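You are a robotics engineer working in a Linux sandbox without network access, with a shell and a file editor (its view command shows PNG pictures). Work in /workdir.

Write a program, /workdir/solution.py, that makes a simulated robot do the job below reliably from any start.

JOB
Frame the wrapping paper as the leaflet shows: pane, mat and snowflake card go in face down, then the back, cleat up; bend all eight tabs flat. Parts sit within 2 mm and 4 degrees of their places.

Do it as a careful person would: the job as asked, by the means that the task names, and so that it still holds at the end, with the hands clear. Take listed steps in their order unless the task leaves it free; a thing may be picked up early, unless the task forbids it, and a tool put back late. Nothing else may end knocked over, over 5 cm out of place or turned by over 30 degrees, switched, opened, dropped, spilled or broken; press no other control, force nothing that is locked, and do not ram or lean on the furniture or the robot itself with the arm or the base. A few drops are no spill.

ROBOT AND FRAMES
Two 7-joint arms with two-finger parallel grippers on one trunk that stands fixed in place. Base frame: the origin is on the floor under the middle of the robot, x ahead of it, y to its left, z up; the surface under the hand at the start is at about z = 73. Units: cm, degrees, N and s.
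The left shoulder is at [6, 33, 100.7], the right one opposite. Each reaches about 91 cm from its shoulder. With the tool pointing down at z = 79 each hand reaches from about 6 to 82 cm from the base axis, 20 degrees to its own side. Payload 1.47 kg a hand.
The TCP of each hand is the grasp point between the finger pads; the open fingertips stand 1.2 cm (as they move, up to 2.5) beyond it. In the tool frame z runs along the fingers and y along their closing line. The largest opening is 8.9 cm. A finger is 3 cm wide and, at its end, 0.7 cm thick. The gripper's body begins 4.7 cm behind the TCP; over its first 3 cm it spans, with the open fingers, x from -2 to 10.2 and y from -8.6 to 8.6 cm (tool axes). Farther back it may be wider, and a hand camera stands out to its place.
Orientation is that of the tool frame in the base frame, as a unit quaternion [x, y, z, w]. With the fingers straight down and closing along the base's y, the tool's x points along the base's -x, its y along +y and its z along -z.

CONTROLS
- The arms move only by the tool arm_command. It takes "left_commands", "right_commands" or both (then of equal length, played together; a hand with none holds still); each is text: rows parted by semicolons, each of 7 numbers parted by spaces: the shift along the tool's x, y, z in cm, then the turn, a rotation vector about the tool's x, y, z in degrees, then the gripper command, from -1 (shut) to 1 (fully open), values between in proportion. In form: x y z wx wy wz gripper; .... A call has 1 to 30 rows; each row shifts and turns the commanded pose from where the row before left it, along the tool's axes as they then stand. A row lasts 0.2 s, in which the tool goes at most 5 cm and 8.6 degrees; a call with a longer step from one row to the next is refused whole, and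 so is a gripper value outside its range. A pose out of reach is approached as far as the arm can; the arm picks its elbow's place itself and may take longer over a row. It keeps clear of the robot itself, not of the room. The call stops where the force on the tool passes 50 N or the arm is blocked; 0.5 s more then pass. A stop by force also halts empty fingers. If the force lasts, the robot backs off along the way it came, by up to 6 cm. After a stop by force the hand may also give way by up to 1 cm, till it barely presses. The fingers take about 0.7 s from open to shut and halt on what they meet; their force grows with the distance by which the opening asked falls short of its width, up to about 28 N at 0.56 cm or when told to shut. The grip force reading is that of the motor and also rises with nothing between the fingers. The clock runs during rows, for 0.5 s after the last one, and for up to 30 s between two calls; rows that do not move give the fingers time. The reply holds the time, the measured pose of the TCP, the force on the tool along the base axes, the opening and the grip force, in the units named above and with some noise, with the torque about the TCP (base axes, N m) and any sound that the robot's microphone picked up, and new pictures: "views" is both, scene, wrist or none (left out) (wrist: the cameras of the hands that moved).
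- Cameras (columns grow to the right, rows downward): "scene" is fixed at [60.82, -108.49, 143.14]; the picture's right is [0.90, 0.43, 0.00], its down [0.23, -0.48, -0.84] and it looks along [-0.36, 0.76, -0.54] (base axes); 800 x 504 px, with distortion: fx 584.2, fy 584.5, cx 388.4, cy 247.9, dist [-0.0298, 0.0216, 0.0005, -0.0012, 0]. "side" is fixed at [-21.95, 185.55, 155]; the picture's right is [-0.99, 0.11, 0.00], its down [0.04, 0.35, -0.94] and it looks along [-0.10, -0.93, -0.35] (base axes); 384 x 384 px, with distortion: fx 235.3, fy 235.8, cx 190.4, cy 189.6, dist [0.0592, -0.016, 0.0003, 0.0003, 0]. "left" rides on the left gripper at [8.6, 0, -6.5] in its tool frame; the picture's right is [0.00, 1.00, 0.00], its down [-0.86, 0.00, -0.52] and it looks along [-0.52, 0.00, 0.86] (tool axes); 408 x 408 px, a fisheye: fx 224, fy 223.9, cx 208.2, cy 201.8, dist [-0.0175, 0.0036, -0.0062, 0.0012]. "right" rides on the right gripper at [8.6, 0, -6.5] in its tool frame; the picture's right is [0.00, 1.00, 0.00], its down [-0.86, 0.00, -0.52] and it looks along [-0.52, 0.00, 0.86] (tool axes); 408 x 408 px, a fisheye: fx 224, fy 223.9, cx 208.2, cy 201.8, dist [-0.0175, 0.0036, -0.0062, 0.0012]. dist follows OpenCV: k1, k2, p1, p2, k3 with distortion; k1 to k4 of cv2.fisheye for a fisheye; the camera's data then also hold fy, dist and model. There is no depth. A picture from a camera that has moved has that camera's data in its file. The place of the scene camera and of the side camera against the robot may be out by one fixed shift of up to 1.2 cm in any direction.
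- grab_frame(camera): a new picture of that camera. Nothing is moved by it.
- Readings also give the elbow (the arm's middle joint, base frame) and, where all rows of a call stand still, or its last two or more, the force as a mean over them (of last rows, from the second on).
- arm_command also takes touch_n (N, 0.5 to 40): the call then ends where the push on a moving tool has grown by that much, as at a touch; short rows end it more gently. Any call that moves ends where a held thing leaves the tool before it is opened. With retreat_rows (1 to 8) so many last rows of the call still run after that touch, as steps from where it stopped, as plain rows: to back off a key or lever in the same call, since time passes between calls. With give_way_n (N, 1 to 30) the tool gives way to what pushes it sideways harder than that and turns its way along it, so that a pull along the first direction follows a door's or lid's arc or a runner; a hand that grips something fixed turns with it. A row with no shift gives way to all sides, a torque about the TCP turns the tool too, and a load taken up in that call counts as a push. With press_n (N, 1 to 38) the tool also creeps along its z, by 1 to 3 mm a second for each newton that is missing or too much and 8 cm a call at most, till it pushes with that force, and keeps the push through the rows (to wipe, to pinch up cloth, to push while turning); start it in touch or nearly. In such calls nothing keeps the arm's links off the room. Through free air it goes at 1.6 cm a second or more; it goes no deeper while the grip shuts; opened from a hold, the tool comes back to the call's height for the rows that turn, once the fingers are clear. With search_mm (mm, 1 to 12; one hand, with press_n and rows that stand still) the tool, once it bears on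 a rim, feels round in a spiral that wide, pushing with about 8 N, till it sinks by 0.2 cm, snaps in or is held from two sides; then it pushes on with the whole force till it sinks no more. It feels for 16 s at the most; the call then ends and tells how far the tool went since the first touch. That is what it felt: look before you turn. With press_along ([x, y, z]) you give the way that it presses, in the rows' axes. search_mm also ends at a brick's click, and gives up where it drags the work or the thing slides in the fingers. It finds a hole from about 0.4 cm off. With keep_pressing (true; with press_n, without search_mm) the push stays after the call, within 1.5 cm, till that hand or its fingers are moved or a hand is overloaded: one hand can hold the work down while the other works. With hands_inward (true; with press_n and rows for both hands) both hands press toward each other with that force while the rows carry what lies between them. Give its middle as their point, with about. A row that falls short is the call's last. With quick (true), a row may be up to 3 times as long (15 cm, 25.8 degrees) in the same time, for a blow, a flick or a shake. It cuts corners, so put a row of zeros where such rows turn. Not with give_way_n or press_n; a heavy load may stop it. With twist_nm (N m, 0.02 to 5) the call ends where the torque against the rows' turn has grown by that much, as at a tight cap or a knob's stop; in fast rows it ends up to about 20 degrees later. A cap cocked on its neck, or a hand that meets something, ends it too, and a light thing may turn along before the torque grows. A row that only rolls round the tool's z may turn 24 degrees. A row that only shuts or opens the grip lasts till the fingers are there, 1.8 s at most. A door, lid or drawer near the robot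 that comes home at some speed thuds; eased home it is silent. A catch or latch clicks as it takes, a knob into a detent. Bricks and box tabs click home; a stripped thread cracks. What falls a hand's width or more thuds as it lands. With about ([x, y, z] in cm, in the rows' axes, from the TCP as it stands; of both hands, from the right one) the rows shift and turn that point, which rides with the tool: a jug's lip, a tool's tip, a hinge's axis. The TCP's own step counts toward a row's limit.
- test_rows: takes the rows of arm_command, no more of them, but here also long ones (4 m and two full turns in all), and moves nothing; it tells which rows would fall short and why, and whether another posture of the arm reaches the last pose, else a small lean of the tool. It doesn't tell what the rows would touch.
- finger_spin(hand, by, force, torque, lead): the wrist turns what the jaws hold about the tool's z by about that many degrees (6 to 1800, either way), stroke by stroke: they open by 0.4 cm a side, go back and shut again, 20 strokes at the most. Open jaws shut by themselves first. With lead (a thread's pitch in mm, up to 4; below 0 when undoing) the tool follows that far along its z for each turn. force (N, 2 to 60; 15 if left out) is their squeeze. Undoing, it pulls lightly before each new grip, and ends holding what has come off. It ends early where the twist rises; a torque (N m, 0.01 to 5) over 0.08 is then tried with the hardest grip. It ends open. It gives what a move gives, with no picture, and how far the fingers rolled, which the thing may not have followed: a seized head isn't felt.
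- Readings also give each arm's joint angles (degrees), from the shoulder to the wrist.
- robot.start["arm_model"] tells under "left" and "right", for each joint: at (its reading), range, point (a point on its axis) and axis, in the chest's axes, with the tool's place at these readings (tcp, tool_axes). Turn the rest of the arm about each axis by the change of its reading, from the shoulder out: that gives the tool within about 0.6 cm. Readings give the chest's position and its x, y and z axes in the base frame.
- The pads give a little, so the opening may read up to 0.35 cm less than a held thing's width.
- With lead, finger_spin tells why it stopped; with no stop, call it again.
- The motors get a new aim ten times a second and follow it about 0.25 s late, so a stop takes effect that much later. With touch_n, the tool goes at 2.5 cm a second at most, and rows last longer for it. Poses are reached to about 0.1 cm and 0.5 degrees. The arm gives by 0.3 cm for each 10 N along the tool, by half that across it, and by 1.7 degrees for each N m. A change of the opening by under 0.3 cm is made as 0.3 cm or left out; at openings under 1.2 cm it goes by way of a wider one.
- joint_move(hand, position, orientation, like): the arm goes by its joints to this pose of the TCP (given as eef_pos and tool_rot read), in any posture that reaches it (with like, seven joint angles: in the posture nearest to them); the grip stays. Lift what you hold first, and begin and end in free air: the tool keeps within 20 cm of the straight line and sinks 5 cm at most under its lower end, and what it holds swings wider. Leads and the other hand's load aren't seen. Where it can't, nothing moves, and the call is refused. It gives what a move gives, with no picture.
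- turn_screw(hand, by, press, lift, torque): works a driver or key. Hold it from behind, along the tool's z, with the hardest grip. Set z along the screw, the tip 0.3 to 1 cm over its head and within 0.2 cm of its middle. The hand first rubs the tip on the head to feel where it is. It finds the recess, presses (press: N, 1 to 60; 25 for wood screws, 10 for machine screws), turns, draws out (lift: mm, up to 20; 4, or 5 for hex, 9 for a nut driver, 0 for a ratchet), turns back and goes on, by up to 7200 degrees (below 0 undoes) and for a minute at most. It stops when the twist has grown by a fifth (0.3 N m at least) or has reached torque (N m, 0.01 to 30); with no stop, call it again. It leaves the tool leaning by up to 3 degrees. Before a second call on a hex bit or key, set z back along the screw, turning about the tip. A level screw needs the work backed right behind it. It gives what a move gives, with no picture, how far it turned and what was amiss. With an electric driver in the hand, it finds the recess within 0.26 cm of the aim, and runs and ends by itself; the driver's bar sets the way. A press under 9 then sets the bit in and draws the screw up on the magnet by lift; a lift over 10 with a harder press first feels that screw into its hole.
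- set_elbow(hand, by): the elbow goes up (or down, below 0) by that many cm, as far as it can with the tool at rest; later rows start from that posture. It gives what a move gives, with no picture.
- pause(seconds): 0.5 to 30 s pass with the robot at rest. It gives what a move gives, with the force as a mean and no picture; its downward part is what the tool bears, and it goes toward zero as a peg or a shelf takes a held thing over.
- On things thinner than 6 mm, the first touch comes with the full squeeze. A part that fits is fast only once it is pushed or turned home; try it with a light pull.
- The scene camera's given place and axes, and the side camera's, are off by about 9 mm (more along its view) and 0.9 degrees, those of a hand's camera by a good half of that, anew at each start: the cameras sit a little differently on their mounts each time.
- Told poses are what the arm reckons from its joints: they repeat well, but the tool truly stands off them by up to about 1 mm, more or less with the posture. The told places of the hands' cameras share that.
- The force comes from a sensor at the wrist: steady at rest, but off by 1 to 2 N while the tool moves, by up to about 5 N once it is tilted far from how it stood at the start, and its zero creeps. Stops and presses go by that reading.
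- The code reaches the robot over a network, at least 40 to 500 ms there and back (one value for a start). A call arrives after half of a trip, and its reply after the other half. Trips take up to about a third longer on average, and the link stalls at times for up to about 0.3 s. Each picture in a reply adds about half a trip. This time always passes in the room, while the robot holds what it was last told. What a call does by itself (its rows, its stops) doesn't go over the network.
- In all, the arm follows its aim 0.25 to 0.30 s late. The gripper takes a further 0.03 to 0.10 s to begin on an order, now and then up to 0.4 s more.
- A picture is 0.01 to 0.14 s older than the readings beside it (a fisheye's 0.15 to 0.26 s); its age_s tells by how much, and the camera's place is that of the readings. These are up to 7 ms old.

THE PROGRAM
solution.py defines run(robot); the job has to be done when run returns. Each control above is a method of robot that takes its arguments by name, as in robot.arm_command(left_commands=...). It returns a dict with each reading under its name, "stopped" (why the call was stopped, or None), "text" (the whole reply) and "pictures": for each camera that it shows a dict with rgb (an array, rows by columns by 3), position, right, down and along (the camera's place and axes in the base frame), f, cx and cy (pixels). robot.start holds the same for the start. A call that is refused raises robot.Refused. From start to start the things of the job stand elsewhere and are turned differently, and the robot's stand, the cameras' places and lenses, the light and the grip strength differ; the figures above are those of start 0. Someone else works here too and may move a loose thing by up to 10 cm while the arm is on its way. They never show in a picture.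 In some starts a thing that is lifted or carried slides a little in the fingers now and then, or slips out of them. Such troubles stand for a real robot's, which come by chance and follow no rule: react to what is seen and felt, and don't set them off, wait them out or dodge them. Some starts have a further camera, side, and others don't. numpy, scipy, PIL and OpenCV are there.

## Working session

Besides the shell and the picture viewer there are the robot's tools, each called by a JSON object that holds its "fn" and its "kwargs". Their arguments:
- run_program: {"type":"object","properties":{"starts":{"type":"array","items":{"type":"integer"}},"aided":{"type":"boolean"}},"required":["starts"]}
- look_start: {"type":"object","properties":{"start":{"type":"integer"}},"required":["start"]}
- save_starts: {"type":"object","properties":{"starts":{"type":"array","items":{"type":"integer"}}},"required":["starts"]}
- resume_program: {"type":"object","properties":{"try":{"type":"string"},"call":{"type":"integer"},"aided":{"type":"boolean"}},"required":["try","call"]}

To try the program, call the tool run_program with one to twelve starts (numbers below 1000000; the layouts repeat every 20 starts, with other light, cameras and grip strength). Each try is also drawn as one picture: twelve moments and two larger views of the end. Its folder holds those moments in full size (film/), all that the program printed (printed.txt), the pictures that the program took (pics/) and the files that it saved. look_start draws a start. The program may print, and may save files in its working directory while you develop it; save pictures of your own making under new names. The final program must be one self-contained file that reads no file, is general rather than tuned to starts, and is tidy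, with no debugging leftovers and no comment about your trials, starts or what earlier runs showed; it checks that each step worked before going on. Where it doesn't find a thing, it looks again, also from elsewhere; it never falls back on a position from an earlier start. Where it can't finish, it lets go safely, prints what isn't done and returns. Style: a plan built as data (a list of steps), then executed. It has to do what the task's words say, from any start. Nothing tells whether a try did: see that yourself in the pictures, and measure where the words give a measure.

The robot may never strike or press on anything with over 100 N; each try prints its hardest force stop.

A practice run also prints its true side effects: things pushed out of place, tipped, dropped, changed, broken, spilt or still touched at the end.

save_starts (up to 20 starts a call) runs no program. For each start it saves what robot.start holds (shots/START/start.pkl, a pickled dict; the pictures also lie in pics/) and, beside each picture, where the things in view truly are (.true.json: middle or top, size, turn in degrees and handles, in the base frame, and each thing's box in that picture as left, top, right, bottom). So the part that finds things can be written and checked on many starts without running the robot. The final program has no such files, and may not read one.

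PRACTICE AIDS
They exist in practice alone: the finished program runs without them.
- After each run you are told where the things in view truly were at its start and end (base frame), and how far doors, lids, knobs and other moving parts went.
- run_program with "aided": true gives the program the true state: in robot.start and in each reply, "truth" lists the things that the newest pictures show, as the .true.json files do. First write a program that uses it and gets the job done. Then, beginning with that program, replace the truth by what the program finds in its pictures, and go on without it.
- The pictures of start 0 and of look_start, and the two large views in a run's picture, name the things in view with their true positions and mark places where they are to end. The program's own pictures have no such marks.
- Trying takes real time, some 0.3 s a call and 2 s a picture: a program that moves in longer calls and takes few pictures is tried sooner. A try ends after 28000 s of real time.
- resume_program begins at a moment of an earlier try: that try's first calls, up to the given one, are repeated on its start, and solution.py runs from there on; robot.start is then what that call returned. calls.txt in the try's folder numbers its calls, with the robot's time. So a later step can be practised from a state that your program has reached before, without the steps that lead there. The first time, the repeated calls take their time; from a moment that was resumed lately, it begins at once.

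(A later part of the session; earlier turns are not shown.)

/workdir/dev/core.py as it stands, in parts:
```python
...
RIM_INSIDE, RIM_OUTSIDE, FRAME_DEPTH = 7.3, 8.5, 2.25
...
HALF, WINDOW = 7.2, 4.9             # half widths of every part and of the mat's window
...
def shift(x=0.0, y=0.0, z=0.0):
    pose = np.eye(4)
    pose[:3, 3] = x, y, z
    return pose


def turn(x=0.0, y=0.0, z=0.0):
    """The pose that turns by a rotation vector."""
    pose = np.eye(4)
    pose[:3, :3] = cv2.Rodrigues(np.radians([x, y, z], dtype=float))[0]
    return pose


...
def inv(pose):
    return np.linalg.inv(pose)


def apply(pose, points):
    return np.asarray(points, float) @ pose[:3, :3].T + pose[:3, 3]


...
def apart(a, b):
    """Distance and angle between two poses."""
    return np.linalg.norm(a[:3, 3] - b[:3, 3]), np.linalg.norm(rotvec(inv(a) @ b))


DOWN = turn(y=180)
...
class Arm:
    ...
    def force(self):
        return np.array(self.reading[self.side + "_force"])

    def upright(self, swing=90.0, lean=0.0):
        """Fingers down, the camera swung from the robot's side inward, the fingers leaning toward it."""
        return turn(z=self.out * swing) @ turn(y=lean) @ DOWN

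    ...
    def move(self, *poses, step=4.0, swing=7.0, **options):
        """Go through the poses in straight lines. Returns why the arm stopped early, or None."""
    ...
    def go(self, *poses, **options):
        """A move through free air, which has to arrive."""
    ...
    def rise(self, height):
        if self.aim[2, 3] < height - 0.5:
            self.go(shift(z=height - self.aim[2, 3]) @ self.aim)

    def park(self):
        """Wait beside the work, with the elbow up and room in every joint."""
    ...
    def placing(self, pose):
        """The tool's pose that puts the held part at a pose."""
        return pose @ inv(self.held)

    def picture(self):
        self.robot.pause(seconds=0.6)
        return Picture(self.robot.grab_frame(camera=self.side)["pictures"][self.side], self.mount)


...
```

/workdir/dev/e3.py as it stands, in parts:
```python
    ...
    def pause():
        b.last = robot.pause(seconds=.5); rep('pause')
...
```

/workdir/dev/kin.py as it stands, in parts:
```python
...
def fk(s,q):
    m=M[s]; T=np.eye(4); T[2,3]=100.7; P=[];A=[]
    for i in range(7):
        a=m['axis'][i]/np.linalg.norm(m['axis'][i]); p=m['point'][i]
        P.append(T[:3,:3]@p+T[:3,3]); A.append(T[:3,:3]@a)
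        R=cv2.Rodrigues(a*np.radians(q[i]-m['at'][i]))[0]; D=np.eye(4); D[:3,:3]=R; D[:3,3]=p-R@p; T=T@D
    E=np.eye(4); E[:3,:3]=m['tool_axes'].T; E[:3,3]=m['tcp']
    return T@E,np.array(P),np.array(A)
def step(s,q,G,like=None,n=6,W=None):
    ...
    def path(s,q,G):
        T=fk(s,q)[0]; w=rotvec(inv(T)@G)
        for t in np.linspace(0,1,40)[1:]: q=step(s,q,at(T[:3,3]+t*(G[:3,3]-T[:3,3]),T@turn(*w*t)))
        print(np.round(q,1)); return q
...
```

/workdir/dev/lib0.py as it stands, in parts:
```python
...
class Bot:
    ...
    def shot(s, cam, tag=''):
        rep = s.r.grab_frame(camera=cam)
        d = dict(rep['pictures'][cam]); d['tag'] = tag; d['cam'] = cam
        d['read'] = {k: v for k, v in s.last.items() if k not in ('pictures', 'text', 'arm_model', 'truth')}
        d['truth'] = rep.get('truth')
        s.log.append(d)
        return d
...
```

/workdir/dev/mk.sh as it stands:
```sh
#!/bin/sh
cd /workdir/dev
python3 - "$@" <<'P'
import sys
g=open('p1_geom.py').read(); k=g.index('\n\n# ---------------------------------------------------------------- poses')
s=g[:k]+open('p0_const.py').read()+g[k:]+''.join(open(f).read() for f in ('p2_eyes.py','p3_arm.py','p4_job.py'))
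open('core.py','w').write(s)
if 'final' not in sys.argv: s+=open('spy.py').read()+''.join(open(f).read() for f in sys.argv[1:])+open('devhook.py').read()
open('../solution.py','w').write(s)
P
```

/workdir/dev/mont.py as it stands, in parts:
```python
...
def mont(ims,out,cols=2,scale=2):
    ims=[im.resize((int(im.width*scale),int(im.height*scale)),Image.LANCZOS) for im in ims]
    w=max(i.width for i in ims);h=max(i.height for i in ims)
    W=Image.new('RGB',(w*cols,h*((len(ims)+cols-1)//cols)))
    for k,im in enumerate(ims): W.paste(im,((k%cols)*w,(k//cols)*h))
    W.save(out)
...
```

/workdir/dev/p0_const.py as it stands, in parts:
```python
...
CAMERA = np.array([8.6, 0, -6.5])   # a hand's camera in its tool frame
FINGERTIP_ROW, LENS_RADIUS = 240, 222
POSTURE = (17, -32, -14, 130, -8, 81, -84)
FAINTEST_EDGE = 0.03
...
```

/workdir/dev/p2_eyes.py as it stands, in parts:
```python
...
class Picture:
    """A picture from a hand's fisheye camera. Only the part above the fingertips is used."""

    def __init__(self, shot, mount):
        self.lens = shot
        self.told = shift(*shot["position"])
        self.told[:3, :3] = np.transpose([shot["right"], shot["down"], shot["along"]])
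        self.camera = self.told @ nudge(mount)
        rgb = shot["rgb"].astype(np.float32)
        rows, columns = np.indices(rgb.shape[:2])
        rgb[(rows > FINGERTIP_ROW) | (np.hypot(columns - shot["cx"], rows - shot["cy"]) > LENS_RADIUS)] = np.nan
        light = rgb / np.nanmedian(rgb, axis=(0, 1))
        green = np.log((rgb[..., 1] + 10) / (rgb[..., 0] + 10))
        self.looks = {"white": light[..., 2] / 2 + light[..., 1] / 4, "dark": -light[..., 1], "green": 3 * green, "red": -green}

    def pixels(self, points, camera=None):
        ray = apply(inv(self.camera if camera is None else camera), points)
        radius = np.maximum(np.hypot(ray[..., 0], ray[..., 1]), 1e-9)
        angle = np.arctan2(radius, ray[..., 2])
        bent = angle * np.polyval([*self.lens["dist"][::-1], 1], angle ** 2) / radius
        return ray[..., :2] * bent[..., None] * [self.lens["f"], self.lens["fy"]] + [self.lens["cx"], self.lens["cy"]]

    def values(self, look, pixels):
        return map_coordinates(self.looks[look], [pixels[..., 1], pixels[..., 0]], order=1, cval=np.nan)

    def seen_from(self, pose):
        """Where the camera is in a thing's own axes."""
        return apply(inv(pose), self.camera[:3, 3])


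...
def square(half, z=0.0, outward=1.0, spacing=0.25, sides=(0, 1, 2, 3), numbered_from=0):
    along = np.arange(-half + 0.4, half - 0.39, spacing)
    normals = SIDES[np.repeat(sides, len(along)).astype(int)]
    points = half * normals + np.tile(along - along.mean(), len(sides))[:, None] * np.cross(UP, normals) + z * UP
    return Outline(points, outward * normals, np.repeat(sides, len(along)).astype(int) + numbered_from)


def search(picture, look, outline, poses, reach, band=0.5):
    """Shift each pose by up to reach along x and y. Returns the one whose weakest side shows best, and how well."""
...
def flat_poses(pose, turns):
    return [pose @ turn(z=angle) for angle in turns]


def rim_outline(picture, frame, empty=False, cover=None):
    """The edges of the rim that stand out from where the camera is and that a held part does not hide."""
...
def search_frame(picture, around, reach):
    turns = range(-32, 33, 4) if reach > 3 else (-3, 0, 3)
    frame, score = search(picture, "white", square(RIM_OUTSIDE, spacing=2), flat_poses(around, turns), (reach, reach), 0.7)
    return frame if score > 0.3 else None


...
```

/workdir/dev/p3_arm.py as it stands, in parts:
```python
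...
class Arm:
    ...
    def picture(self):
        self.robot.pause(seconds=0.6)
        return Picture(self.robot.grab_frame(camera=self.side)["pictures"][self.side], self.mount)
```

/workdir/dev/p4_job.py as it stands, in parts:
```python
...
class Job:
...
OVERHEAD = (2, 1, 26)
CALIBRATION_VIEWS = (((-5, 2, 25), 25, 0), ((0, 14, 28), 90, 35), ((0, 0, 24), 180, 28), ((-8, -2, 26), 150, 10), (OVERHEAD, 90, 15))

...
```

{"fn": "run_program", "kwargs": {"starts": [20,26,31], "aided": true}}

```text
start 20: the program ran to its end; ended at 28 s after 14 calls; force stops 0; side effects: none; picture: runs/012_start20/film.png
truly, at the start (base frame, cm): clear pane middle [45.3, 20.0, 81.5], turned -90.0 degrees; green window mat middle [60.3, 20.0, 81.5], turned -90.0 degrees; snowflake paper card middle [62.3, -26.0, 81.5], turned -90.0 degrees; cleated frame back middle [50.6, -33.7, 74.7], turned 68.0 degrees; white picture frame middle [52.4, -3.0, 75.0], turned -90.0 degrees; picture project board middle [60.4, -3.0, 75.1], turned -90.0 degrees; peppermint box middle [38.0, 48.0, 74.4], turned -180.0 degrees
truly, at the end (base frame, cm): clear pane middle [45.3, 20.0, 81.5], turned -90.0 degrees; green window mat middle [60.3, 20.0, 81.5], turned -90.0 degrees; snowflake paper card middle [62.3, -26.0, 81.5], turned -90.0 degrees; cleated frame back middle [50.6, -33.7, 74.7], turned 68.0 degrees; lower right white frame tab middle [48.8, -10.4, 76.7], turned to 95.0 degrees (shut 0.0, open 100.0); white picture frame middle [52.4, -3.0, 75.0], turned -90.0 degrees; upper right white frame tab middle [56.0, -10.4, 76.7], turned to 95.0 degrees (shut 0.0, open 100.0); far right white frame tab middle [59.8, -6.6, 76.7], turned to 95.0 degrees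 (shut 0.0, open 100.0); picture project board middle [60.4, -3.0, 75.1], turned -90.0 degrees; picture leaflet middle [77.5, -3.0, 87.2], turned -90.0 degrees
truly, parts that move: upper right white frame tab turns from 0 (shut) to 100 (open) degrees: 95 at the start, 95 to 95 on the way, 95 at the end; lower right white frame tab turns from 0 (shut) to 100 (open) degrees: 95 at the start, 95 to 95 on the way, 95 at the end; far right white frame tab turns from 0 (shut) to 100 (open) degrees: 95 at the start, 95 to 95 on the way, 95 at the end
Traceback (most recent call last):
  File "solution.py", line 748, in run
    try: _run(spy)
         ~~~~^^^^^
  File "solution.py", line 690, in run
    action(job, *arguments)
    ~~~~~~^^^^^^^^^^^^^^^^^
  File "solution.py", line 479, in calibrate
    raise Failed("the frame is not where it was seen")
<run_path>.Failed: the frame is not where it was seen

start 26: the program ran to its end; ended at 26 s after 16 calls; force stops 0; side effects: none; picture: runs/012_start26/film.png
truly, at the start (base frame, cm): clear pane middle [35.3, 25.0, 81.5], turned -90.0 degrees; green window mat middle [50.3, 25.0, 81.5], turned -90.0 degrees; snowflake paper card middle [52.3, -21.0, 81.5], turned -90.0 degrees; cleated frame back middle [34.4, -25.4, 74.7], turned -161.0 degrees; upper right white frame tab middle [46.0, -5.4, 76.7], turned to 95.0 degrees (shut 0.0, open 100.0); lower right white frame tab middle [38.8, -5.4, 76.7], turned to 95.0 degrees (shut 0.0, open 100.0); picture leaflet middle [67.5, 2.0, 87.2], turned -90.0 degrees; near right white frame tab middle [35.0, -1.6, 76.7], turned to 95.0 degrees (shut 0.0, open 100.0); upper left white frame tab middle [46.0, 9.4, 76.7], turned to 95.0 degrees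 (shut 0.0, open 100.0); white picture frame middle [42.4, 2.0, 75.0], turned -90.0 degrees; near left white frame tab middle [35.0, 5.6, 76.7], turned to 95.0 degrees (shut 0.0, open 100.0); lower left white frame tab middle [38.8, 9.4, 76.7], turned to 95.0 degrees (shut 0.0, open 100.0); picture project board middle [50.4, 2.0, 75.1], turned -90.0 degrees; folded green t-shirt middle [53.3, 51.6, 74.4], turned -90.0 degrees; red t-shirt middle [91.0, 15.0, 76.6], its own corners (two of the hem, then the upper outer ends) [[83.1, 14.5, 73.5], [90.3, 15.3, 73.5], [95.9, 5.1, 73.5], [85.5, 22.7, 73.5]], the middle of its top edge [99.4, 12.7, 73.9], 20% lying open; shirt gift box middle [50.2, 51.5, 74.7], turned -90.0 degrees
truly, at the end (base frame, cm): clear pane middle [35.3, 25.0, 81.5], turned -90.0 degrees; green window mat middle [50.3, 25.0, 81.5], turned -90.0 degrees; snowflake paper card middle [52.3, -21.0, 81.5], turned -90.0 degrees; cleated frame back middle [34.4, -25.4, 74.7], turned -161.0 degrees; near right white frame tab middle [35.0, -1.6, 76.7], turned to 95.0 degrees (shut 0.0, open 100.0); lower right white frame tab middle [38.8, -5.4, 76.7], turned to 95.0 degrees (shut 0.0, open 100.0); white picture frame middle [42.4, 2.0, 75.0], turned -90.0 degrees; upper right white frame tab middle [46.0, -5.4, 76.7], turned to 95.0 degrees (shut 0.0, open 100.0); far right white frame tab middle [49.8, -1.6, 76.7], turned to 95.0 degrees (shut 0.0, open 100.0); far left white frame tab middle [49.8, 5.6, 76.7], turned to 95.0 degrees (shut 0.0, open 100.0); picture project board middle [50.4, 2.0, 75.1], turned -90.0 degrees; picture leaflet middle [67.5, 2.0, 87.2], turned -90.0 degrees
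truly, parts that move: upper right white frame tab turns from 0 (shut) to 100 (open) degrees: 95 at the start, 95 to 95 on the way, 95 at the end; lower right white frame tab turns from 0 (shut) to 100 (open) degrees: 95 at the start, 95 to 95 on the way, 95 at the end; near right white frame tab turns from 0 (shut) to 100 (open) degrees: 95 at the start, 95 to 95 on the way, 95 at the end; upper left white frame tab turns from 0 (shut) to 100 (open) degrees: 95 at the start, 95 to 95 on the way, 95 at the end; near left white frame tab turns from 0 (shut) to 100 (open) degrees: 95 at the start, 95 to 95 on the way, 95 at the end; lower left white frame tab turns from 0 (shut) to 100 (open) degrees: 95 at the start, 95 to 95 on the way, 95 at the end; far right white frame tab turns from 0 (shut) to 100 (open) degrees: 95 at the start, 95 to 95 on the way, 95 at the end; far left white frame tab turns from 0 (shut) to 100 (open) degrees: 95 at the start, 95 to 95 on the way, 95 at the end
Traceback (most recent call last):
  File "solution.py", line 748, in run
    try: _run(spy)
         ~~~~^^^^^
  File "solution.py", line 690, in run
    action(job, *arguments)
    ~~~~~~^^^^^^^^^^^^^^^^^
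  File "solution.py", line 479, in calibrate
    raise Failed("the frame is not where it was seen")
<run_path>.Failed: the frame is not where it was seen

start 31: the program ran to its end; ended at 22 s after 15 calls; force stops 0; side effects: none; picture: runs/012_start31/film.png
truly, at the start (base frame, cm): clear pane middle [55.3, 30.0, 81.5], turned -90.0 degrees; green window mat middle [70.3, 30.0, 81.5], turned -90.0 degrees; snowflake paper card middle [72.3, -16.0, 81.5], turned -90.0 degrees; cleated frame back middle [59.7, -23.8, 74.7], turned 163.0 degrees; white picture frame middle [62.4, 7.0, 75.0], turned -90.0 degrees; picture project board middle [70.4, 7.0, 75.1], turned -90.0 degrees
truly, at the end (base frame, cm): clear pane middle [55.3, 30.0, 81.5], turned -90.0 degrees; green window mat middle [70.3, 30.0, 81.5], turned -90.0 degrees; snowflake paper card middle [72.3, -16.0, 81.5], turned -90.0 degrees; cleated frame back middle [59.7, -23.8, 74.7], turned 163.0 degrees; white picture frame middle [62.4, 7.0, 75.0], turned -90.0 degrees; upper left white frame tab middle [66.0, 14.4, 76.7], turned to 95.0 degrees (shut 0.0, open 100.0); picture project board middle [70.4, 7.0, 75.1], turned -90.0 degrees; picture leaflet middle [87.5, 7.0, 87.2], turned -90.0 degrees
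truly, parts that move: upper right white frame tab turns from 0 (shut) to 100 (open) degrees: 95 at the start, 95 to 95 on the way, 95 at the end; near right white frame tab turns from 0 (shut) to 100 (open) degrees: 95 at the start, 95 to 95 on the way, 95 at the end; lower right white frame tab turns from 0 (shut) to 100 (open) degrees: 95 at the start, 95 to 95 on the way, 95 at the end; upper left white frame tab turns from 0 (shut) to 100 (open) degrees: 95 at the start, 95 to 95 on the way, 95 at the end
Traceback (most recent call last):
  File "solution.py", line 748, in run
    try: _run(spy)
         ~~~~^^^^^
  File "solution.py", line 690, in run
    action(job, *arguments)
    ~~~~~~^^^^^^^^^^^^^^^^^
  File "solution.py", line 479, in calibrate
    raise Failed("the frame is not where it was seen")
<run_path>.Failed: the frame is not where it was seen
```

```bash
cd /workdir/dev; cut -c1-200 ../runs/012_start20/moves.txt | tail -22; python3 - <<'E'
s=open('p2_eyes.py').read()
s=s.replace('''    turns = range(-32, 33, 4) if reach > 3 else (-3, 0, 3)
    frame, score = search(picture, "white", square(RIM_OUTSIDE, spacing=2), flat_poses(around, turns), (reach, reach), 0.7)
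''','''    turns = range(-32, 33, 4) if reach > 3 else (-3, 0, 3)
    marks = square(RIM_OUTSIDE, spacing=2) if reach > 3 else rim_outline(picture, around)[::4]
    frame, score = search(picture, "white", marks, flat_poses(around, turns), (reach, reach), 0.7)
''')
open('p2_eyes.py','w').write(s)
E
./mk.sh; cat > t3.py <<'E'
import pickle,glob,sys
from core import *
for run in sorted(glob.glob(f'../runs/{sys.argv[1]}*')):
    L=pickle.load(open(run+'/shots.pkl','rb'))
    for p in L:
        for fn,a,k,r,cam in p.get('calls',[]):
            if fn=='search_frame':
                pic=Picture(p,np.zeros(6)); around,reach=a
                marks = square(RIM_OUTSIDE, spacing=2) if reach > 3 else rim_outline(pic, around)[::4]
                P,s=search(pic,'white',marks,flat_poses(around,(-3,0,3)),(reach,reach),.7); print(run[-7:],reach,P[:3,3].round(1),round(s,2))
E
python3 t3.py 012
```

```text
  # search_frame frame [52.5, -2.9, 76.0] h-0.00 true [52.4, -3.0, 75.0] y-90.0 t0 0.0s
9 t18.9 arm_c l [51.98, 14.58, 93.73] F[0.5, -0.9, -0.2] w8.89 q[15, 4, -6, 122, 43, 56, -107]  
10 t20.5 pause l [52.0, 14.59, 93.72] F[0.8, -1.0, -0.2] w8.89 q[15, 4, -6, 122, 43, 56, -107]  
10 t20.5 pause r [37.99, -34.02, 106.03] F[0.0, 0.0, 0.2] w8.89 q[16, -32, -14, 130, -7, 81, -84]  
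11 PIC 2 left 
  # search_frame frame [51.8, -2.9, 76.0] h-0.00 true [52.4, -3.0, 75.0] y-90.0 t0 0.0s
12 t24.9 arm_c l [47.4, -2.68, 90.16] F[-0.3, -0.5, -0.3] w8.89 q[33, 9, 11, 124, -41, 33, 77]  
13 t26.6 pause l [47.41, -2.72, 90.18] F[-0.1, -0.6, 0.0] w8.89 q[33, 9, 11, 124, -41, 33, 77]  
13 t26.6 pause r [37.98, -34.04, 106.03] F[0.0, 0.2, 0.0] w8.89 q[16, -32, -14, 130, -7, 81, -84]  
14 PIC 3 left 
  # search_frame frame NONE 0.0s
  # EXC Traceback (most recent call last):
  File "solution.py", line 748, in run
    try: _run(spy)
         ~~~~^^^^^
  File "solution.py", line 690, in run
    action(job, *arguments)
    ~~~~~~^^^^^^^^^^^^^^^^^
  File "solution.py", line 479, in calibrate
    raise Failed("the frame is not where it was seen")
<run_path>.Failed: the frame is not where it was seen

start20 24 [52.  -2.7 76. ] 0.33
start20 3 [52.5 -2.9 76. ] 0.54
start20 3 [51.8 -2.9 76. ] 0.3
start20 3 [52.5 -2.9 76. ] 0.14
start26 24 [42.2  1.5 76. ] 0.65
start26 3 [42.  2. 76.] 0.65
start26 3 [42.7  1.3 76. ] 0.45
start26 3 [43.4  2.  76. ] 0.23
start31 24 [63.2  6.4 76. ] 0.53
start31 3 [62.3  6.2 76. ] 0.56
start31 3 [63.   6.2 76. ] 0.68
start31 3 [63.   7.6 76. ] 0.2
```

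```bash
cd /workdir; python3 - <<'E'
import pickle,sys
from PIL import Image
sys.path.insert(0,'dev'); from mont import mont
ims=[]
for r,i in (('20',0),('20',3),('26',3),('31',3)):
    ims.append(Image.fromarray(pickle.load(open(f'runs/012_start{r}/shots.pkl','rb'))[i]['rgb']))
mont(ims,'v/m.png',4,.9)
E
```

```text
(no output)
```

View /workdir/v/m.png

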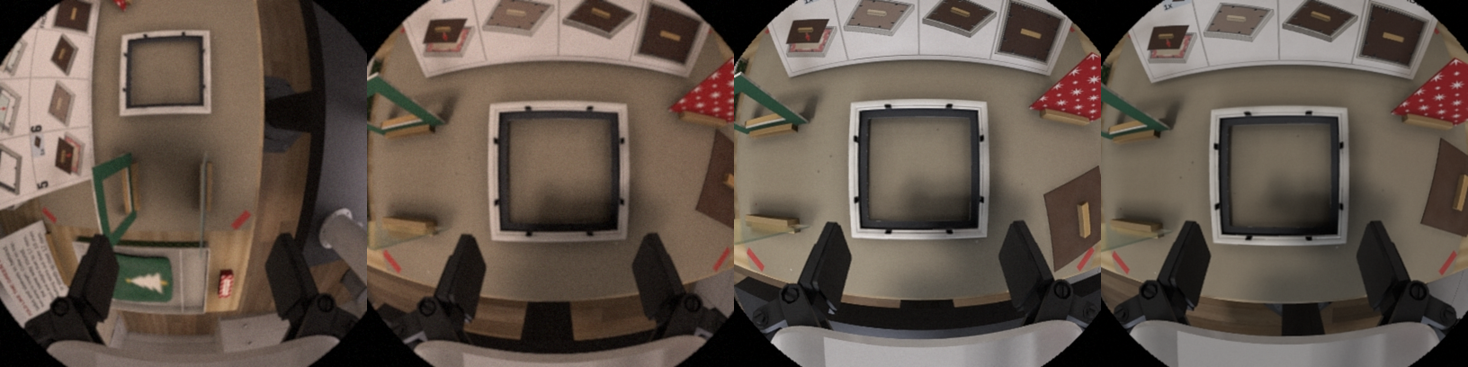

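```bash
cd /workdir/dev; python3 - <<'E'
s=open('p2_eyes.py').read()
s=s.replace('''Only the part above the fingertips is used."""

    def __init__(self, shot, mount):''','''What the hand itself covers is left out."""

    def __init__(self, shot, mount, opening):''')
s=s.replace('''        rgb[(rows > FINGERTIP_ROW) | (np.hypot(columns - shot["cx"], rows - shot["cy"]) > LENS_RADIUS)] = np.nan
''','''        rows, columns = rows - shot["cy"], columns - shot["cx"]
        fingers = (rows > 40) & (np.abs(columns) > 10 * opening - 18)
        rgb[fingers | (rows > 135) | (np.hypot(rows, columns) > 222)] = np.nan
''')
s=s.replace("flat_poses(around, turns), (reach, reach), 0.7)\n    return frame if score > 0.3","flat_poses(around, turns), (reach, reach))\n    return frame if score > 0.25")
open('p2_eyes.py','w').write(s)
s=open('p3_arm.py').read()
s=s.replace("[self.side], self.mount)","[self.side], self.mount, self.opening)")
open('p3_arm.py','w').write(s)
s=open('p0_const.py').read()
s=s.replace("FINGERTIP_ROW, LENS_RADIUS = 240, 222\n","")
open('p0_const.py','w').write(s)
s=open('p4_job.py').read()
s=s.replace("((0, 0, 24), 180, 28)","((-2, 0, 24), 180, 28)")
open('p4_job.py','w').write(s)
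E
./mk.sh; sed -i 's/Picture(p,np.zeros(6))/Picture(p,np.zeros(6),8.9)/; s/,(reach,reach),.7)/,(reach,reach))/' t3.py; python3 t3.py 012
```

```text
start20 24 [52. -3. 76.] 0.61
start20 3 [52.5 -2.7 76. ] 0.6
start20 3 [52.  -3.2 76. ] 0.69
start20 3 [52.  -3.2 76. ] 0.49
start26 24 [42.5  1.5 76. ] 0.64
start26 3 [42.2  2.  76. ] 0.65
start26 3 [42.2  1.5 76. ] 0.68
start26 3 [42.7  2.  76. ] 0.51
start31 24 [63.5  6.5 76. ] 0.65
start31 3 [62.2  6.4 76. ] 0.67
start31 3 [63.2  6.4 76. ] 0.68
start31 3 [62.7  7.9 76. ] 0.57
```

{"fn": "run_program", "kwargs": {"starts": [20,31], "aided": true}}

```text
start 20: the program ran to its end; ended at 101 s after 52 calls; force stops 0; side effects: none; picture: runs/013_start20/film.png
truly, at the start (base frame, cm): clear pane middle [45.3, 20.0, 81.5], turned -90.0 degrees; green window mat middle [60.3, 20.0, 81.5], turned -90.0 degrees; snowflake paper card middle [62.3, -26.0, 81.5], turned -90.0 degrees; cleated frame back middle [50.6, -33.7, 74.7], turned 68.0 degrees; white picture frame middle [52.4, -3.0, 75.0], turned -90.0 degrees; picture project board middle [60.4, -3.0, 75.1], turned -90.0 degrees; peppermint box middle [38.0, 48.0, 74.4], turned -180.0 degrees
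truly, at the end (base frame, cm): clear pane middle [44.4, 19.0, 81.5], turned -89.0 degrees; green window mat middle [59.3, 19.8, 81.5], turned -89.0 degrees; snowflake paper card middle [62.0, -26.2, 81.5], turned -89.0 degrees; cleated frame back middle [50.4, -34.0, 74.7], turned 69.0 degrees; lower left white frame tab middle [48.0, 4.0, 76.7], turned to 95.0 degrees (shut 0.0, open 100.0); upper left white frame tab middle [55.2, 4.2, 76.7], turned to 95.0 degrees (shut 0.0, open 100.0); far left white frame tab middle [59.1, 0.4, 76.7], turned to 95.0 degrees (shut 0.0, open 100.0); white picture frame middle [51.7, -3.3, 75.0], turned -89.0 degrees; near right white frame tab middle [44.4, -7.0, 76.7], turned to 95.0 degrees (shut 0.0, open 100.0); peppermint box middle [38.0, 48.0, 74.4], turned -180.0 degrees; picture project board middle [59.7, -3.2, 75.1], turned -89.0 degrees; far right white frame tab middle [59.2, -6.8, 76.7], turned to 95.0 degrees (shut 0.0, open 100.0); lower right white frame tab middle [48.3, -10.8, 76.7], turned to 95.0 degrees (shut 0.0, open 100.0); shirt gift box middle [60.2, 46.5, 74.7], turned -90.0 degrees; upper right white frame tab middle [55.5, -10.7, 76.7], turned to 95.0 degrees (shut 0.0, open 100.0); folded green t-shirt middle [63.3, 46.6, 74.4], turned -90.0 degrees
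truly, parts that move: upper right white frame tab turns from 0 (shut) to 100 (open) degrees: 95 at the start, 95 to 95 on the way, 95 at the end; lower right white frame tab turns from 0 (shut) to 100 (open) degrees: 95 at the start, 95 to 95 on the way, 95 at the end; far left white frame tab turns from 0 (shut) to 100 (open) degrees: 95 at the start, 95 to 95 on the way, 95 at the end; far right white frame tab turns from 0 (shut) to 100 (open) degrees: 95 at the start, 95 to 95 on the way, 95 at the end; upper left white frame tab turns from 0 (shut) to 100 (open) degrees: 95 at the start, 95 to 95 on the way, 95 at the end; near right white frame tab turns from 0 (shut) to 100 (open) degrees: 95 at the start, 95 to 95 on the way, 95 at the end; lower left white frame tab turns from 0 (shut) to 100 (open) degrees: 95 at the start, 95 to 95 on the way, 95 at the end; near left white frame tab turns from 0 (shut) to 100 (open) degrees: 95 at the start, 95 to 95 on the way, 95 at the end
t
    arm = self.take_sheet(part)
  File "solution.py", line 520, in take_sheet
    arm.go(slot(4, 85), step=1)
    ~~~~~~^^^^^^^^^^^^^^^^^^^^^
  File "solution.py", line 377, in go
    raise Failed(f"the {self.side} arm did not arrive: {stopped}")
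<run_path>.Failed: the left arm did not arrive: stopped in row 4 (left hand): the held thing left the tool; the commanded pose is now the measured one

start 31: the program ran to its end; ended at 320 s after 213 calls; force stops 0; side effects: wf frame is still touched; wf pane is still touched; wf paper is still touched; wf backing is still touched; picture: runs/013_start31/film.png
truly, at the start (base frame, cm): clear pane middle [55.3, 30.0, 81.5], turned -90.0 degrees; green window mat middle [70.3, 30.0, 81.5], turned -90.0 degrees; snowflake paper card middle [72.3, -16.0, 81.5], turned -90.0 degrees; cleated frame back middle [59.7, -23.8, 74.7], turned 163.0 degrees; white picture frame middle [62.4, 7.0, 75.0], turned -90.0 degrees; picture project board middle [70.4, 7.0, 75.1], turned -90.0 degrees
truly, at the end (base frame, cm): clear pane middle [64.0, 7.0, 76.9], turned -88.0 degrees; green window mat middle [62.9, 6.7, 76.9], turned -90.0 degrees; snowflake paper card middle [61.4, 6.6, 77.3], turned -86.0 degrees; cleated frame back middle [62.3, 6.9, 78.5], turned -89.0 degrees; lower left white frame tab middle [57.5, 14.1, 76.7], turned to 95.0 degrees (shut 0.0, open 100.0); white picture frame middle [61.4, 6.9, 75.0], turned -88.0 degrees; picture project board middle [68.5, 6.9, 75.1], turned -88.0 degrees; lower right white frame tab middle [58.0, -0.7, 76.7], turned to 95.9 degrees (shut 0.0, open 100.0); near right white frame tab middle [54.1, 3.0, 76.7], turned to 95.0 degrees (shut 0.0, open 100.0); picture leaflet middle [85.5, 7.5, 87.2], turned -88.0 degrees; shirt gift box middle [70.2, 56.5, 74.7], turned -90.0 degrees; grooved corner post middle [79.8, 34.7, 45.0], turned -90.0 degrees; folded green t-shirt middle [73.3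, 56.6, 74.4], turned -90.0 degrees
truly, parts that move: upper right white frame tab turns from 0 (shut) to 100 (open) degrees: 95 at the start, 95 to 95 on the way, 95 at the end; near right white frame tab turns from 0 (shut) to 100 (open) degrees: 95 at the start, 95 to 95 on the way, 95 at the end; lower right white frame tab turns from 0 (shut) to 100 (open) degrees: 95 at the start, 95 to 95.9 on the way, 95.9 at the end; upper left white frame tab turns from 0 (shut) to 100 (open) degrees: 95 at the start, 95 to 95 on the way, 95 at the end; far left white frame tab turns from 0 (shut) to 100 (open) degrees: 95 at the start, 95 to 95 on the way, 95 at the end; far right white frame tab turns from 0 (shut) to 100 (open) degrees: 95 at the start, 95 to 95 on the way, 95 at the end; near left white frame tab turns from 0 (shut) to 100 (open) degrees: 95 at the start, 95 to 95 on the way, 95 at the end; lower left white frame tab turns from 0 (shut) to 100 (open) degrees: 95 at the start, 95 to 95 on the way, 95 at the end

  File "solution.py", line 692, in run
    action(job, *arguments)
    ~~~~~~^^^^^^^^^^^^^^^^^
  File "solution.py", line 660, in bend_tabs
    arm.go(tip(*end, level + 0.4), step=0.25)
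    ~~~~~~^^^^^^^^^^^^^^^^^^^^^^^^^^^^^^^^^^^
  File "solution.py", line 377, in go
    raise Failed(f"the {self.side} arm did not arrive: {stopped}")
<run_path>.Failed: the right arm did not arrive: out of reach
```

```bash
cd /workdir; grep -v pause runs/013_start20/moves.txt | cut -c1-210 | sed -n '/mounts/,$p' | head -16; echo; grep -v pause runs/013_start31/moves.txt | cut -c1-170 | sed -n '/mounts/,$p' | head -48
```

```text
  # mounts [52.33, -2.94, 76.2] h0.07 true [52.4, -3.0, 75.0] y-90.0 t0 [[-0.31, -0.55, 0.53, -0.33, 0.09, 0.11], [0.04, 0.63, 0.19, -0.37, 0.55, -0.15]] miss 0.41
42 t84.1 arm_c l [36.36, 25.66, 98.76] F[0.8, -0.9, -0.3] w8.89 q[21, -35, -15, 145, 6, 66, -83]  
44 PIC 11 left 
  # find_standing pane [45.38, 20.06, 81.64] h-0.06 true [45.3, 20.0, 81.5] y-90.0 t97 0.1s
45 t87.9 arm_c l [34.41, 25.67, 97.11] F[0.2, -0.9, 0.0] w8.89 q[20, -39, -14, 151, 6, 64, -83]  
47 PIC 12 left 
  # find_standing pane [45.42, 20.07, 81.64] h0.02 true [45.3, 20.0, 81.5] y-90.0 t97 0.0s
48 t92.1 arm_c l [34.43, 25.66, 97.14] F[0.4, -1.0, 0.1] w6.98 q[20, -39, -14, 150, 6, 65, -83]  
49 t93.8 arm_c l [43.88, 19.98, 93.89] F[0.3, -0.4, -0.2] w6.98 q[22, -13, -3, 136, -2, 53, -69]  
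50 t96.9 arm_c l [43.85, 20.06, 89.35] F[-0.1, -0.4, -0.2] w6.98 q[22, -9, -3, 141, -2, 45, -69]  
51 t99.2 arm_c l [44.08, 20.05, 89.63] F[4.6, -0.8, 2.4] w0.32 q[22, -9, -3, 140, -1, 46, -69]  
52 t101.1 arm_c l [43.27, 20.1, 93.34] F[0.2, -0.9, 0.3] w0.0 q[22, -15, -2, 140, -3, 50, -67] stopped in row 4 (left hand): the held thing left the tool; the commanded pose is now the  
  # EXC Traceback (most recent call last):
  File "solution.py", line 750, in run
    try: _run(spy)
         ~~~~^^^^^

  # mounts [62.35, 7.15, 76.44] h0.21 true [62.4, 7.0, 75.0] y-90.0 t0 [[0.11, 0.51, 0.2, 0.39, 1.19, 0.13], [-0.03, 0.22, -0.09, -0.42, 0.48, 0.3]] miss 0.98
43 t66.8 arm_c l [46.24, 35.7, 99.0] F[0.8, 0.1, 0.1] w8.89 q[20, -13, -29, 125, 8, 68, -102]  
45 PIC 11 left 
  # find_standing pane [55.34, 30.22, 81.88] h0.33 true [55.3, 30.0, 81.5] y-90.0 t97 0.1s
46 t69.0 arm_c l [44.31, 35.85, 97.33] F[0.8, 0.1, -0.1] w8.89 q[19, -16, -29, 131, 7, 66, -102]  
48 PIC 12 left 
  # find_standing pane [55.38, 30.26, 81.88] h0.17 true [55.3, 30.0, 81.5] y-90.0 t97 0.0s
49 t71.7 arm_c l [44.34, 35.85, 97.35] F[0.8, 0.1, 0.0] w6.98 q[19, -16, -29, 131, 7, 66, -102]  
50 t72.9 arm_c l [53.79, 30.2, 94.06] F[0.2, 0.0, -0.2] w6.98 q[24, 1, -20, 120, 0, 55, -86]  
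51 t75.3 arm_c l [53.73, 30.06, 89.52] F[0.1, -0.3, -0.3] w6.98 q[23, 5, -20, 124, 2, 48, -88]  
52 t77.2 arm_c l [54.01, 30.09, 89.75] F[6.5, -1.4, 0.9] w0.31 q[23, 5, -20, 123, 2, 48, -87]  
53 t78.6 arm_c l [53.24, 30.13, 93.51] F[-0.3, -0.2, -1.4] w0.23 q[23, 0, -20, 124, 0, 51, -86]  
54 t82.0 arm_c l [50.92, 7.08, 85.75] F[2.1, 0.0, -6.2] w0.23 q[35, 11, 7, 141, -124, 50, 65]  
55 t85.9 arm_c r [64.44, -0.58, 94.09] F[-0.2, 0.1, -0.3] w8.89 q[26, 36, -2, 73, 16, 65, -72]  
57 PIC 13 right 
  # find_held pane [58.11, 6.78, 82.77] h-2.94 true [58.3, 6.6, 82.6] y-93.0 t23 0.0s
  # fit_frame frame NONE 0.0s
58 t88.0 arm_c l [52.51, 6.96, 84.64] F[1.7, -0.1, -6.1] w0.23 q[35, 16, 7, 136, -119, 53, 62]  
59 t88.8 arm_c l [52.57, 7.01, 84.32] F[2.1, -0.1, -6.3] w0.23 q[35, 16, 7, 137, -122, 53, 63]  
61 PIC 14 right 
  # find_held pane [59.8, 7.16, 81.42] h0.29 true [59.9, 7.0, 81.3] y-90.0 t22 0.0s
  # fit_frame frame NONE 0.0s
62 t91.8 arm_c l [55.33, 6.99, 82.63] F[2.3, 0.2, -4.3] w0.23 q[36, 22, 3, 132, -125, 52, 66]  
63 t93.4 arm_c l [55.51, 6.95, 81.22] F[1.8, 0.5, -2.5] w0.39 q[36, 25, 3, 131, -126, 54, 68]  
64 t94.8 arm_c l [55.56, 7.03, 81.05] F[1.9, 0.1, -6.0] w3.0 q[36, 25, 3, 131, -126, 53, 67]  
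65 t96.4 arm_c r [64.36, -0.49, 96.94] F[-0.2, 0.1, -0.3] w8.89 q[26, 35, -2, 69, 16, 69, -70]  
66 t100.1 arm_c r [38.05, -33.86, 105.87] F[0.1, 0.3, 0.0] w8.89 q[17, -32, -14, 130, -7, 81, -83]  
67 t101.7 joint r [38.04, -33.96, 105.99] F[0.0, 0.2, 0.1] w8.89 q[17, -32, -14, 130, -7, 81, -83]  
68 t103.6 arm_c l [55.93, 6.98, 80.43] F[0.9, -0.1, -3.5] w3.0 q[27, 22, 2, 123, -92, 22, 25]  
69 t106.6 arm_c l [53.77, 6.97, 80.63] F[1.0, -0.4, -3.7] w3.0 q[28, 19, 2, 126, -93, 23, 27]  
70 t107.8 arm_c l [53.72, 7.03, 91.91] F[0.9, -0.5, -3.7] w3.0 q[25, 4, 6, 130, -64, 25, -1]  
71 t110.0 arm_c l [64.38, 14.78, 93.77] F[0.5, 0.0, -0.7] w3.0 q[2, 26, 12, 88, 10, 62, -81]  
73 PIC 15 left 
  # search_frame frame [61.35, 6.65, 76.44] h0.21 true [61.4, 6.7, 75.0] y-89.0 t0 0.0s
  # fit_frame frame [61.38, 6.89, 76.44] h1.55 true [61.4, 6.7, 75.0] y-89.0 t0 0.0s
74 t112.1 arm_c l [64.46, 14.82, 96.85] F[0.6, 0.2, -0.2] w3.0 q[2, 25, 13, 84, 9, 66, -80]  
75 t114.7 arm_c l [38.15, 34.15, 105.99] F[0.1, -0.3, -0.3] w3.0 q[-6, -30, 3, 130, 2, 80, -94]  
76 t115.9 joint l [37.97, 34.01, 105.96] F[-0.1, -0.2, -0.2] w3.0 q[16, -32, -14, 130, -7, 81, -84]  
77 t117.2 arm_c l [44.85, 35.19, 98.94] F[0.4, 0.1, -0.4] w3.0 q[19, -16, -28, 129, 7, 67, -99]  
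79 PIC 16 left 
  # find_standing mat [69.22, 29.89, 81.77] h9.91 true [68.9, 29.8, 81.5] y-89.0 t99 0.1s
80 t120.8 arm_c l [58.14, 35.54, 97.41] F[0.4, -0.2, 0.1] w3.0 q[18, 12, -30, 102, 22, 71, -109]  
82 PIC 17 left 
  # find_standing mat [69.06, 30.12, 81.37] h1.50 true [68.9, 29.8, 81.5] y-89.0 t99 0.0s
83 t124.5 arm_c l [58.25, 35.5, 97.3] F[0.4, 0.3, 0.2] w6.98 q[18, 13, -30, 102, 22, 71, -109]  
84 t126.5 arm_c l [67.32, 30.11, 94.1] F[0.0, -0.2, -0.6] w6.98 q[25, 29, -30, 85, 15, 65, -95]  
85 t130.0 arm_c l [67.38, 29.98, 89.62] F[0.0, -0.1, -0.3] w6.98 q[25, 32, -28, 89, 16, 59, -95]  
86 t131.8 arm_c l [67.6, 30.01, 89.63] F[7.1, -0.1, -0.3] w0.39 q[25, 32, -28, 88, 16, 60, -95]  
```

```bash
cd /workdir/dev; cat > t4.py <<'E'
from kin import *
from core import *
for name,side,c in (('card11','right',(72.3,-16)),('card9','right',(67.3,-11)),('mat11','left',(70.3,30))):
    o=1 if side=='left' else -1
    G=shift(-14.9)@turn(y=-90)@turn(z=o*90)@DOWN
    for pitch in (97.3,95,93,91):
        q=np.array([25,30,-10,85,0,65,-90.]); best=None
        for h in np.arange(-3,8,.25):
            T=shift(c[0]-.91,c[1],74.4)@turn(y=pitch)@shift(-h)@G; q=step(side,q,T,n=40)
            if apart(fk(side,q)[0],T)[0]<.05: best=h,q.round()
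        print(name,pitch,best)
E
python3 t4.py; cd ..; python3 - <<'E'
import pickle,sys
from PIL import Image
sys.path.insert(0,'dev'); from mont import mont
L=pickle.load(open('runs/011_start9/shots.pkl','rb')); L8=pickle.load(open('runs/008_start0/shots.pkl','rb')); L2=pickle.load(open('runs/013_start31/shots.pkl','rb'))
ims=[Image.fromarray(L[3]['rgb'][240:350,130:300]).resize((510,330),Image.LANCZOS),Image.fromarray(L[14]['rgb'][90:200,110:280]).resize((510,330),Image.LANCZOS),Image.fromarray(L[15]['rgb'][0:110,110:280]).resize((510,330),Image.LANCZOS)]
mont(ims,'v/m.png',3,1)
E
```

```text
card11 97.3 None
card11 95 (np.float64(0.25), array([ 15.,  67.,  -4.,  23.,   5.,  95., -77.]))
card11 93 (np.float64(4.75), array([ 16.,  63.,  -9.,  24.,   9.,  96., -78.]))
card11 91 (np.float64(7.75), array([ 18.,  53., -10.,  38.,   8.,  91., -78.]))
card9 97.3 (np.float64(5.0), array([ 20.,  63.,  -8.,  24.,   9., 101., -73.]))
card9 95 (np.float64(7.75), array([ 22.,  52.,  -9.,  38.,   8.,  95., -73.]))
card9 93 (np.float64(7.75), array([ 24.,  44.,  -9.,  52.,   7.,  87., -74.]))
card9 91 (np.float64(7.75), array([ 26.,  39., -10.,  62.,   7.,  81., -73.]))
mat11 97.3 (np.float64(6.0), array([  5.,  60., -12.,  27.,  10., 101., -90.]))
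mat11 95 (np.float64(7.75), array([  8.,  49., -13.,  44.,  10.,  92., -91.]))
mat11 93 (np.float64(7.75), array([ 10.,  42., -13.,  56.,   9.,  85., -91.]))
mat11 91 (np.float64(7.75), array([ 11.,  37., -13.,  65.,   8.,  80., -91.]))
```

View /workdir/v/m.png

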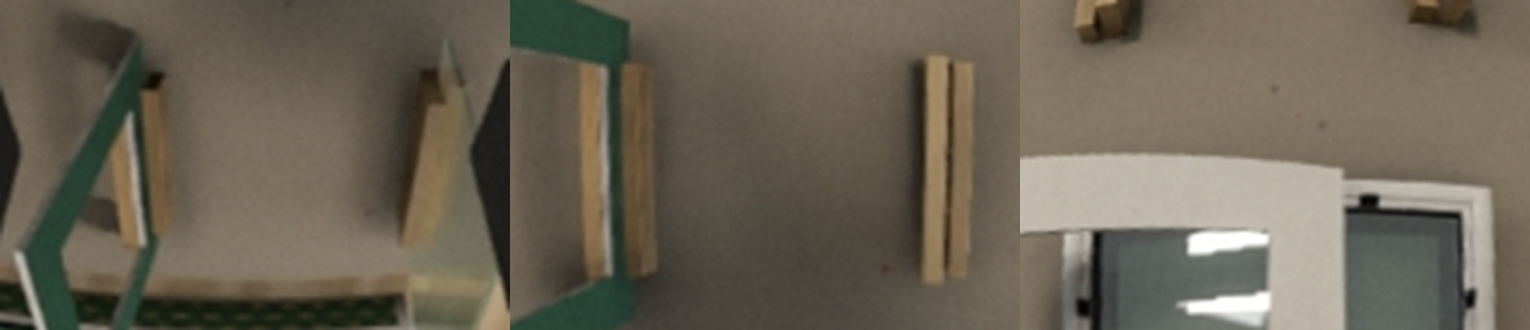

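```bash
cd /workdir/dev; cat > e7.py <<'E'
def run(robot):
    J = Job(robot); K = robot.known
    for arm in J.arms: arm.rise(103)
    for arm in J.arms: arm.park()
    for arm, name in ((J.left, 'clear pane'), (J.right, 'snowflake paper card')):
        arm.picture(); c = np.array(K[name]['centre'])
        S = shift(*c) @ turn(y=97.5); foot = shift(*apply(S, [7.2, 0, 0]))
        arm.held = inv(shift(-HALF - 0.5) @ turn(y=-90) @ arm.upright())
        slot = lambda h, p: arm.placing(foot @ shift(z=1.0) @ turn(y=p-97.5) @ shift(z=-1.0) @ turn(y=97.5) @ shift(-HALF - h))
        arm.fingers(5); arm.go(slot(4, 97.5)); arm.go(slot(0, 97.5), step=1); arm.fingers(0)
        for h in (0, 1.0):
            for p in (97.5, 96, 95, 94, 93, 92, 91, 90):
                arm.move(slot(h, p)); arm.reading = robot.pause(seconds=.5); robot.grab_frame(camera='scene')
                print(name[:6], h, p, arm.force, arm.opening, K[name]['centre'], K[name]['tilt'], K['picture project board']['centre'])
                if abs(arm.force[0]) > 3: break
            arm.move(slot(h, 97.5))
        arm.move(slot(0, 97.5)); arm.fingers(5); arm.go(slot(5, 97.5)); arm.park()
E
./mk.sh e7.py
```

```text
(no output)
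```

{"fn": "run_program", "kwargs": {"starts": [0], "aided": true}}

```text
start 0: the program ran to its end; ended at 122 s after 127 calls; force stops 0; side effects: none; picture: runs/014_start0/film.png
truly, at the start (base frame, cm): clear pane middle [45.3, 20.0, 81.5], turned -90.0 degrees; green window mat middle [60.3, 20.0, 81.5], turned -90.0 degrees; snowflake paper card middle [62.3, -26.0, 81.5], turned -90.0 degrees; cleated frame back middle [50.6, -33.7, 74.7], turned 68.0 degrees; lower left white frame tab middle [48.8, 4.4, 76.7], turned to 95.0 degrees (shut 0.0, open 100.0); upper left white frame tab middle [56.0, 4.4, 76.7], turned to 95.0 degrees (shut 0.0, open 100.0); white picture frame middle [52.4, -3.0, 75.0], turned -90.0 degrees; upper right white frame tab middle [56.0, -10.4, 76.7], turned to 95.0 degrees (shut 0.0, open 100.0); picture project board middle [60.4, -3.0, 75.1], turned -90.0 degrees; picture leaflet middle [77.5, -3.0, 87.2], turned -90.0 degrees; peppermint box middle [38.0, 48.0, 74.4], turned -180.0 degrees; shirt gift box middle [60.2, 46.5, 74.7], turned -90.0 degrees
truly, at the end (base frame, cm): clear pane middle [45.4, 20.0, 81.5], turned -90.0 degrees; green window mat middle [60.3, 20.0, 81.5], turned -90.0 degrees; snowflake paper card middle [62.5, -26.0, 81.5], turned -90.0 degrees; cleated frame back middle [50.6, -33.7, 74.7], turned 68.0 degrees; peppermint box middle [38.0, 48.0, 74.4], turned -180.0 degrees; lower right white frame tab middle [48.8, -10.4, 76.7], turned to 95.0 degrees (shut 0.0, open 100.0); shirt gift box middle [60.2, 46.5, 74.7], turned -90.0 degrees; upper right white frame tab middle [56.0, -10.4, 76.7], turned to 95.0 degrees (shut 0.0, open 100.0); folded green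 t-shirt middle [63.3, 46.6, 74.4], turned -90.0 degrees; lower left white frame tab middle [48.8, 4.4, 76.7], turned to 95.0 degrees (shut 0.0, open 100.0)
truly, parts that move: lower left white frame tab turns from 0 (shut) to 100 (open) degrees: 95 at the start, 95 to 95 on the way, 95 at the end; upper left white frame tab turns from 0 (shut) to 100 (open) degrees: 95 at the start, 95 to 95 on the way, 95 at the end; upper right white frame tab turns from 0 (shut) to 100 (open) degrees: 95 at the start, 95 to 95 on the way, 95 at the end; far left white frame tab turns from 0 (shut) to 100 (open) degrees: 95 at the start, 95 to 95 on the way, 95 at the end; lower right white frame tab turns from 0 (shut) to 100 (open) degrees: 95 at the start, 95 to 95 on the way, 95 at the end; far right white frame tab turns from 0 (shut) to 100 (open) degrees: 95 at the start, 95 to 95 on the way, 95 at the end
```

```bash
cd /workdir; grep -E "PRINT|EXC|Error" runs/014*/moves.txt | cut -c10-150
```

```text
 clear  0 97.50 [0.3 0.2 0.3] 0.23 [45.3, 20.0, 81.5] 97 [60.4, -3.0, 75.1]
 clear  0 96 [ 0.5 -0.1  0. ] 0.23 [45.1, 20.0, 81.6] 96 [60.4, -3.0, 75.1]
 clear  0 95 [-0.1  0.   0.2] 0.23 [45.0, 20.0, 81.6] 95 [60.4, -3.0, 75.1]
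 clear  0 94 [0.2 0.1 0.1] 0.23 [44.9, 20.0, 81.6] 94 [60.4, -3.0, 75.1]
 clear  0 93 [ 0.5  0.  -0.1] 0.23 [44.8, 20.0, 81.6] 93 [60.4, -3.0, 75.1]
 clear  0 92 [0.  0.4 0.1] 0.23 [44.7, 20.0, 81.6] 92 [60.4, -3.0, 75.1]
 clear  0 91 [ 2.5  0.7 -0.1] 0.23 [44.6, 20.0, 81.6] 92 [60.4, -3.0, 75.1]
 clear  0 90 [ 5.2  0.9 -0.2] 0.23 [44.5, 20.0, 81.7] 91 [60.4, -3.0, 75.1]
 clear  1.00 97.50 [-0.1  0.  -0.7] 0.23 [45.4, 20.0, 82.6] 98 [60.4, -3.0, 75.1]
 clear  1.00 96 [ 0.4  0.2 -0.5] 0.23 [45.2, 20.0, 82.6] 96 [60.4, -3.0, 75.1]
 clear  1.00 95 [ 0.2  0.2 -0.9] 0.23 [45.1, 20.0, 82.6] 95 [60.4, -3.0, 75.1]
 clear  1.00 94 [ 0.1  0.2 -0.7] 0.23 [45.0, 20.0, 82.6] 94 [60.4, -3.0, 75.1]
 clear  1.00 93 [ 0.  -0.1 -0.9] 0.23 [44.8, 20.0, 82.6] 93 [60.4, -3.0, 75.1]
 clear  1.00 92 [ 0.1  0.2 -0.6] 0.23 [44.7, 20.0, 82.6] 92 [60.4, -3.0, 75.1]
 clear  1.00 91 [ 0.2 -0.1 -0.7] 0.23 [44.6, 20.0, 82.7] 91 [60.4, -3.0, 75.1]
 clear  1.00 90 [ 0.1  0.3 -0.7] 0.23 [44.5, 20.0, 82.6] 90 [60.4, -3.0, 75.1]
 snowfl 0 97.50 [ 0.3 -0.1  0.3] 0.27 [62.2, -26.0, 81.6] 98 [60.4, -3.0, 75.1]
 snowfl 0 96 [0.2 0.1 0.3] 0.27 [62.1, -26.0, 81.6] 96 [60.4, -3.0, 75.1]
 snowfl 0 95 [0.5 0.3 0.9] 0.27 [62.0, -26.0, 81.6] 95 [60.4, -3.0, 75.1]
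 snowfl 0 94 [ 0.3 -0.4  0.3] 0.27 [61.9, -26.0, 81.6] 94 [60.4, -3.0, 75.1]
 snowfl 0 93 [0.1 0.4 0.6] 0.27 [61.8, -26.0, 81.6] 93 [60.4, -3.0, 75.1]
 snowfl 0 92 [-0.1 -0.1  0.5] 0.27 [61.7, -26.0, 81.6] 92 [60.4, -3.0, 75.1]
 snowfl 0 91 [ 2.4 -0.1  1.2] 0.27 [61.6, -26.0, 81.7] 91 [60.4, -3.0, 75.1]
 snowfl 0 90 [ 2.5 -0.5  3.3] 0.27 [61.5, -26.0, 81.8] 91 [60.4, -3.0, 75.1]
 snowfl 1.00 97.50 [ 0.3 -0.1 -0.2] 0.27 [62.4, -26.0, 82.6] 98 [60.4, -3.0, 75.1]
 snowfl 1.00 96 [ 0.9 -0.1 -0.2] 0.27 [62.2, -26.0, 82.6] 96 [60.4, -3.0, 75.1]
 snowfl 1.00 95 [0.6 0.  0.2] 0.27 [62.1, -26.0, 82.6] 95 [60.4, -3.0, 75.1]
 snowfl 1.00 94 [ 0.6  0.1 -0.2] 0.27 [62.0, -26.0, 82.6] 94 [60.4, -3.0, 75.1]
 snowfl 1.00 93 [ 0.3  0.2 -0.3] 0.27 [61.8, -26.0, 82.6] 93 [60.4, -3.0, 75.1]
 snowfl 1.00 92 [ 0.3  0.  -0.4] 0.27 [61.7, -26.0, 82.7] 92 [60.4, -3.0, 75.1]
 snowfl 1.00 91 [ 0.3  0.1 -0.3] 0.27 [61.6, -25.9, 82.6] 91 [60.4, -3.0, 75.1]
 snowfl 1.00 90 [0.3 0.2 0. ] 0.27 [61.5, -26.0, 82.7] 90 [60.4, -3.0, 75.1]
```

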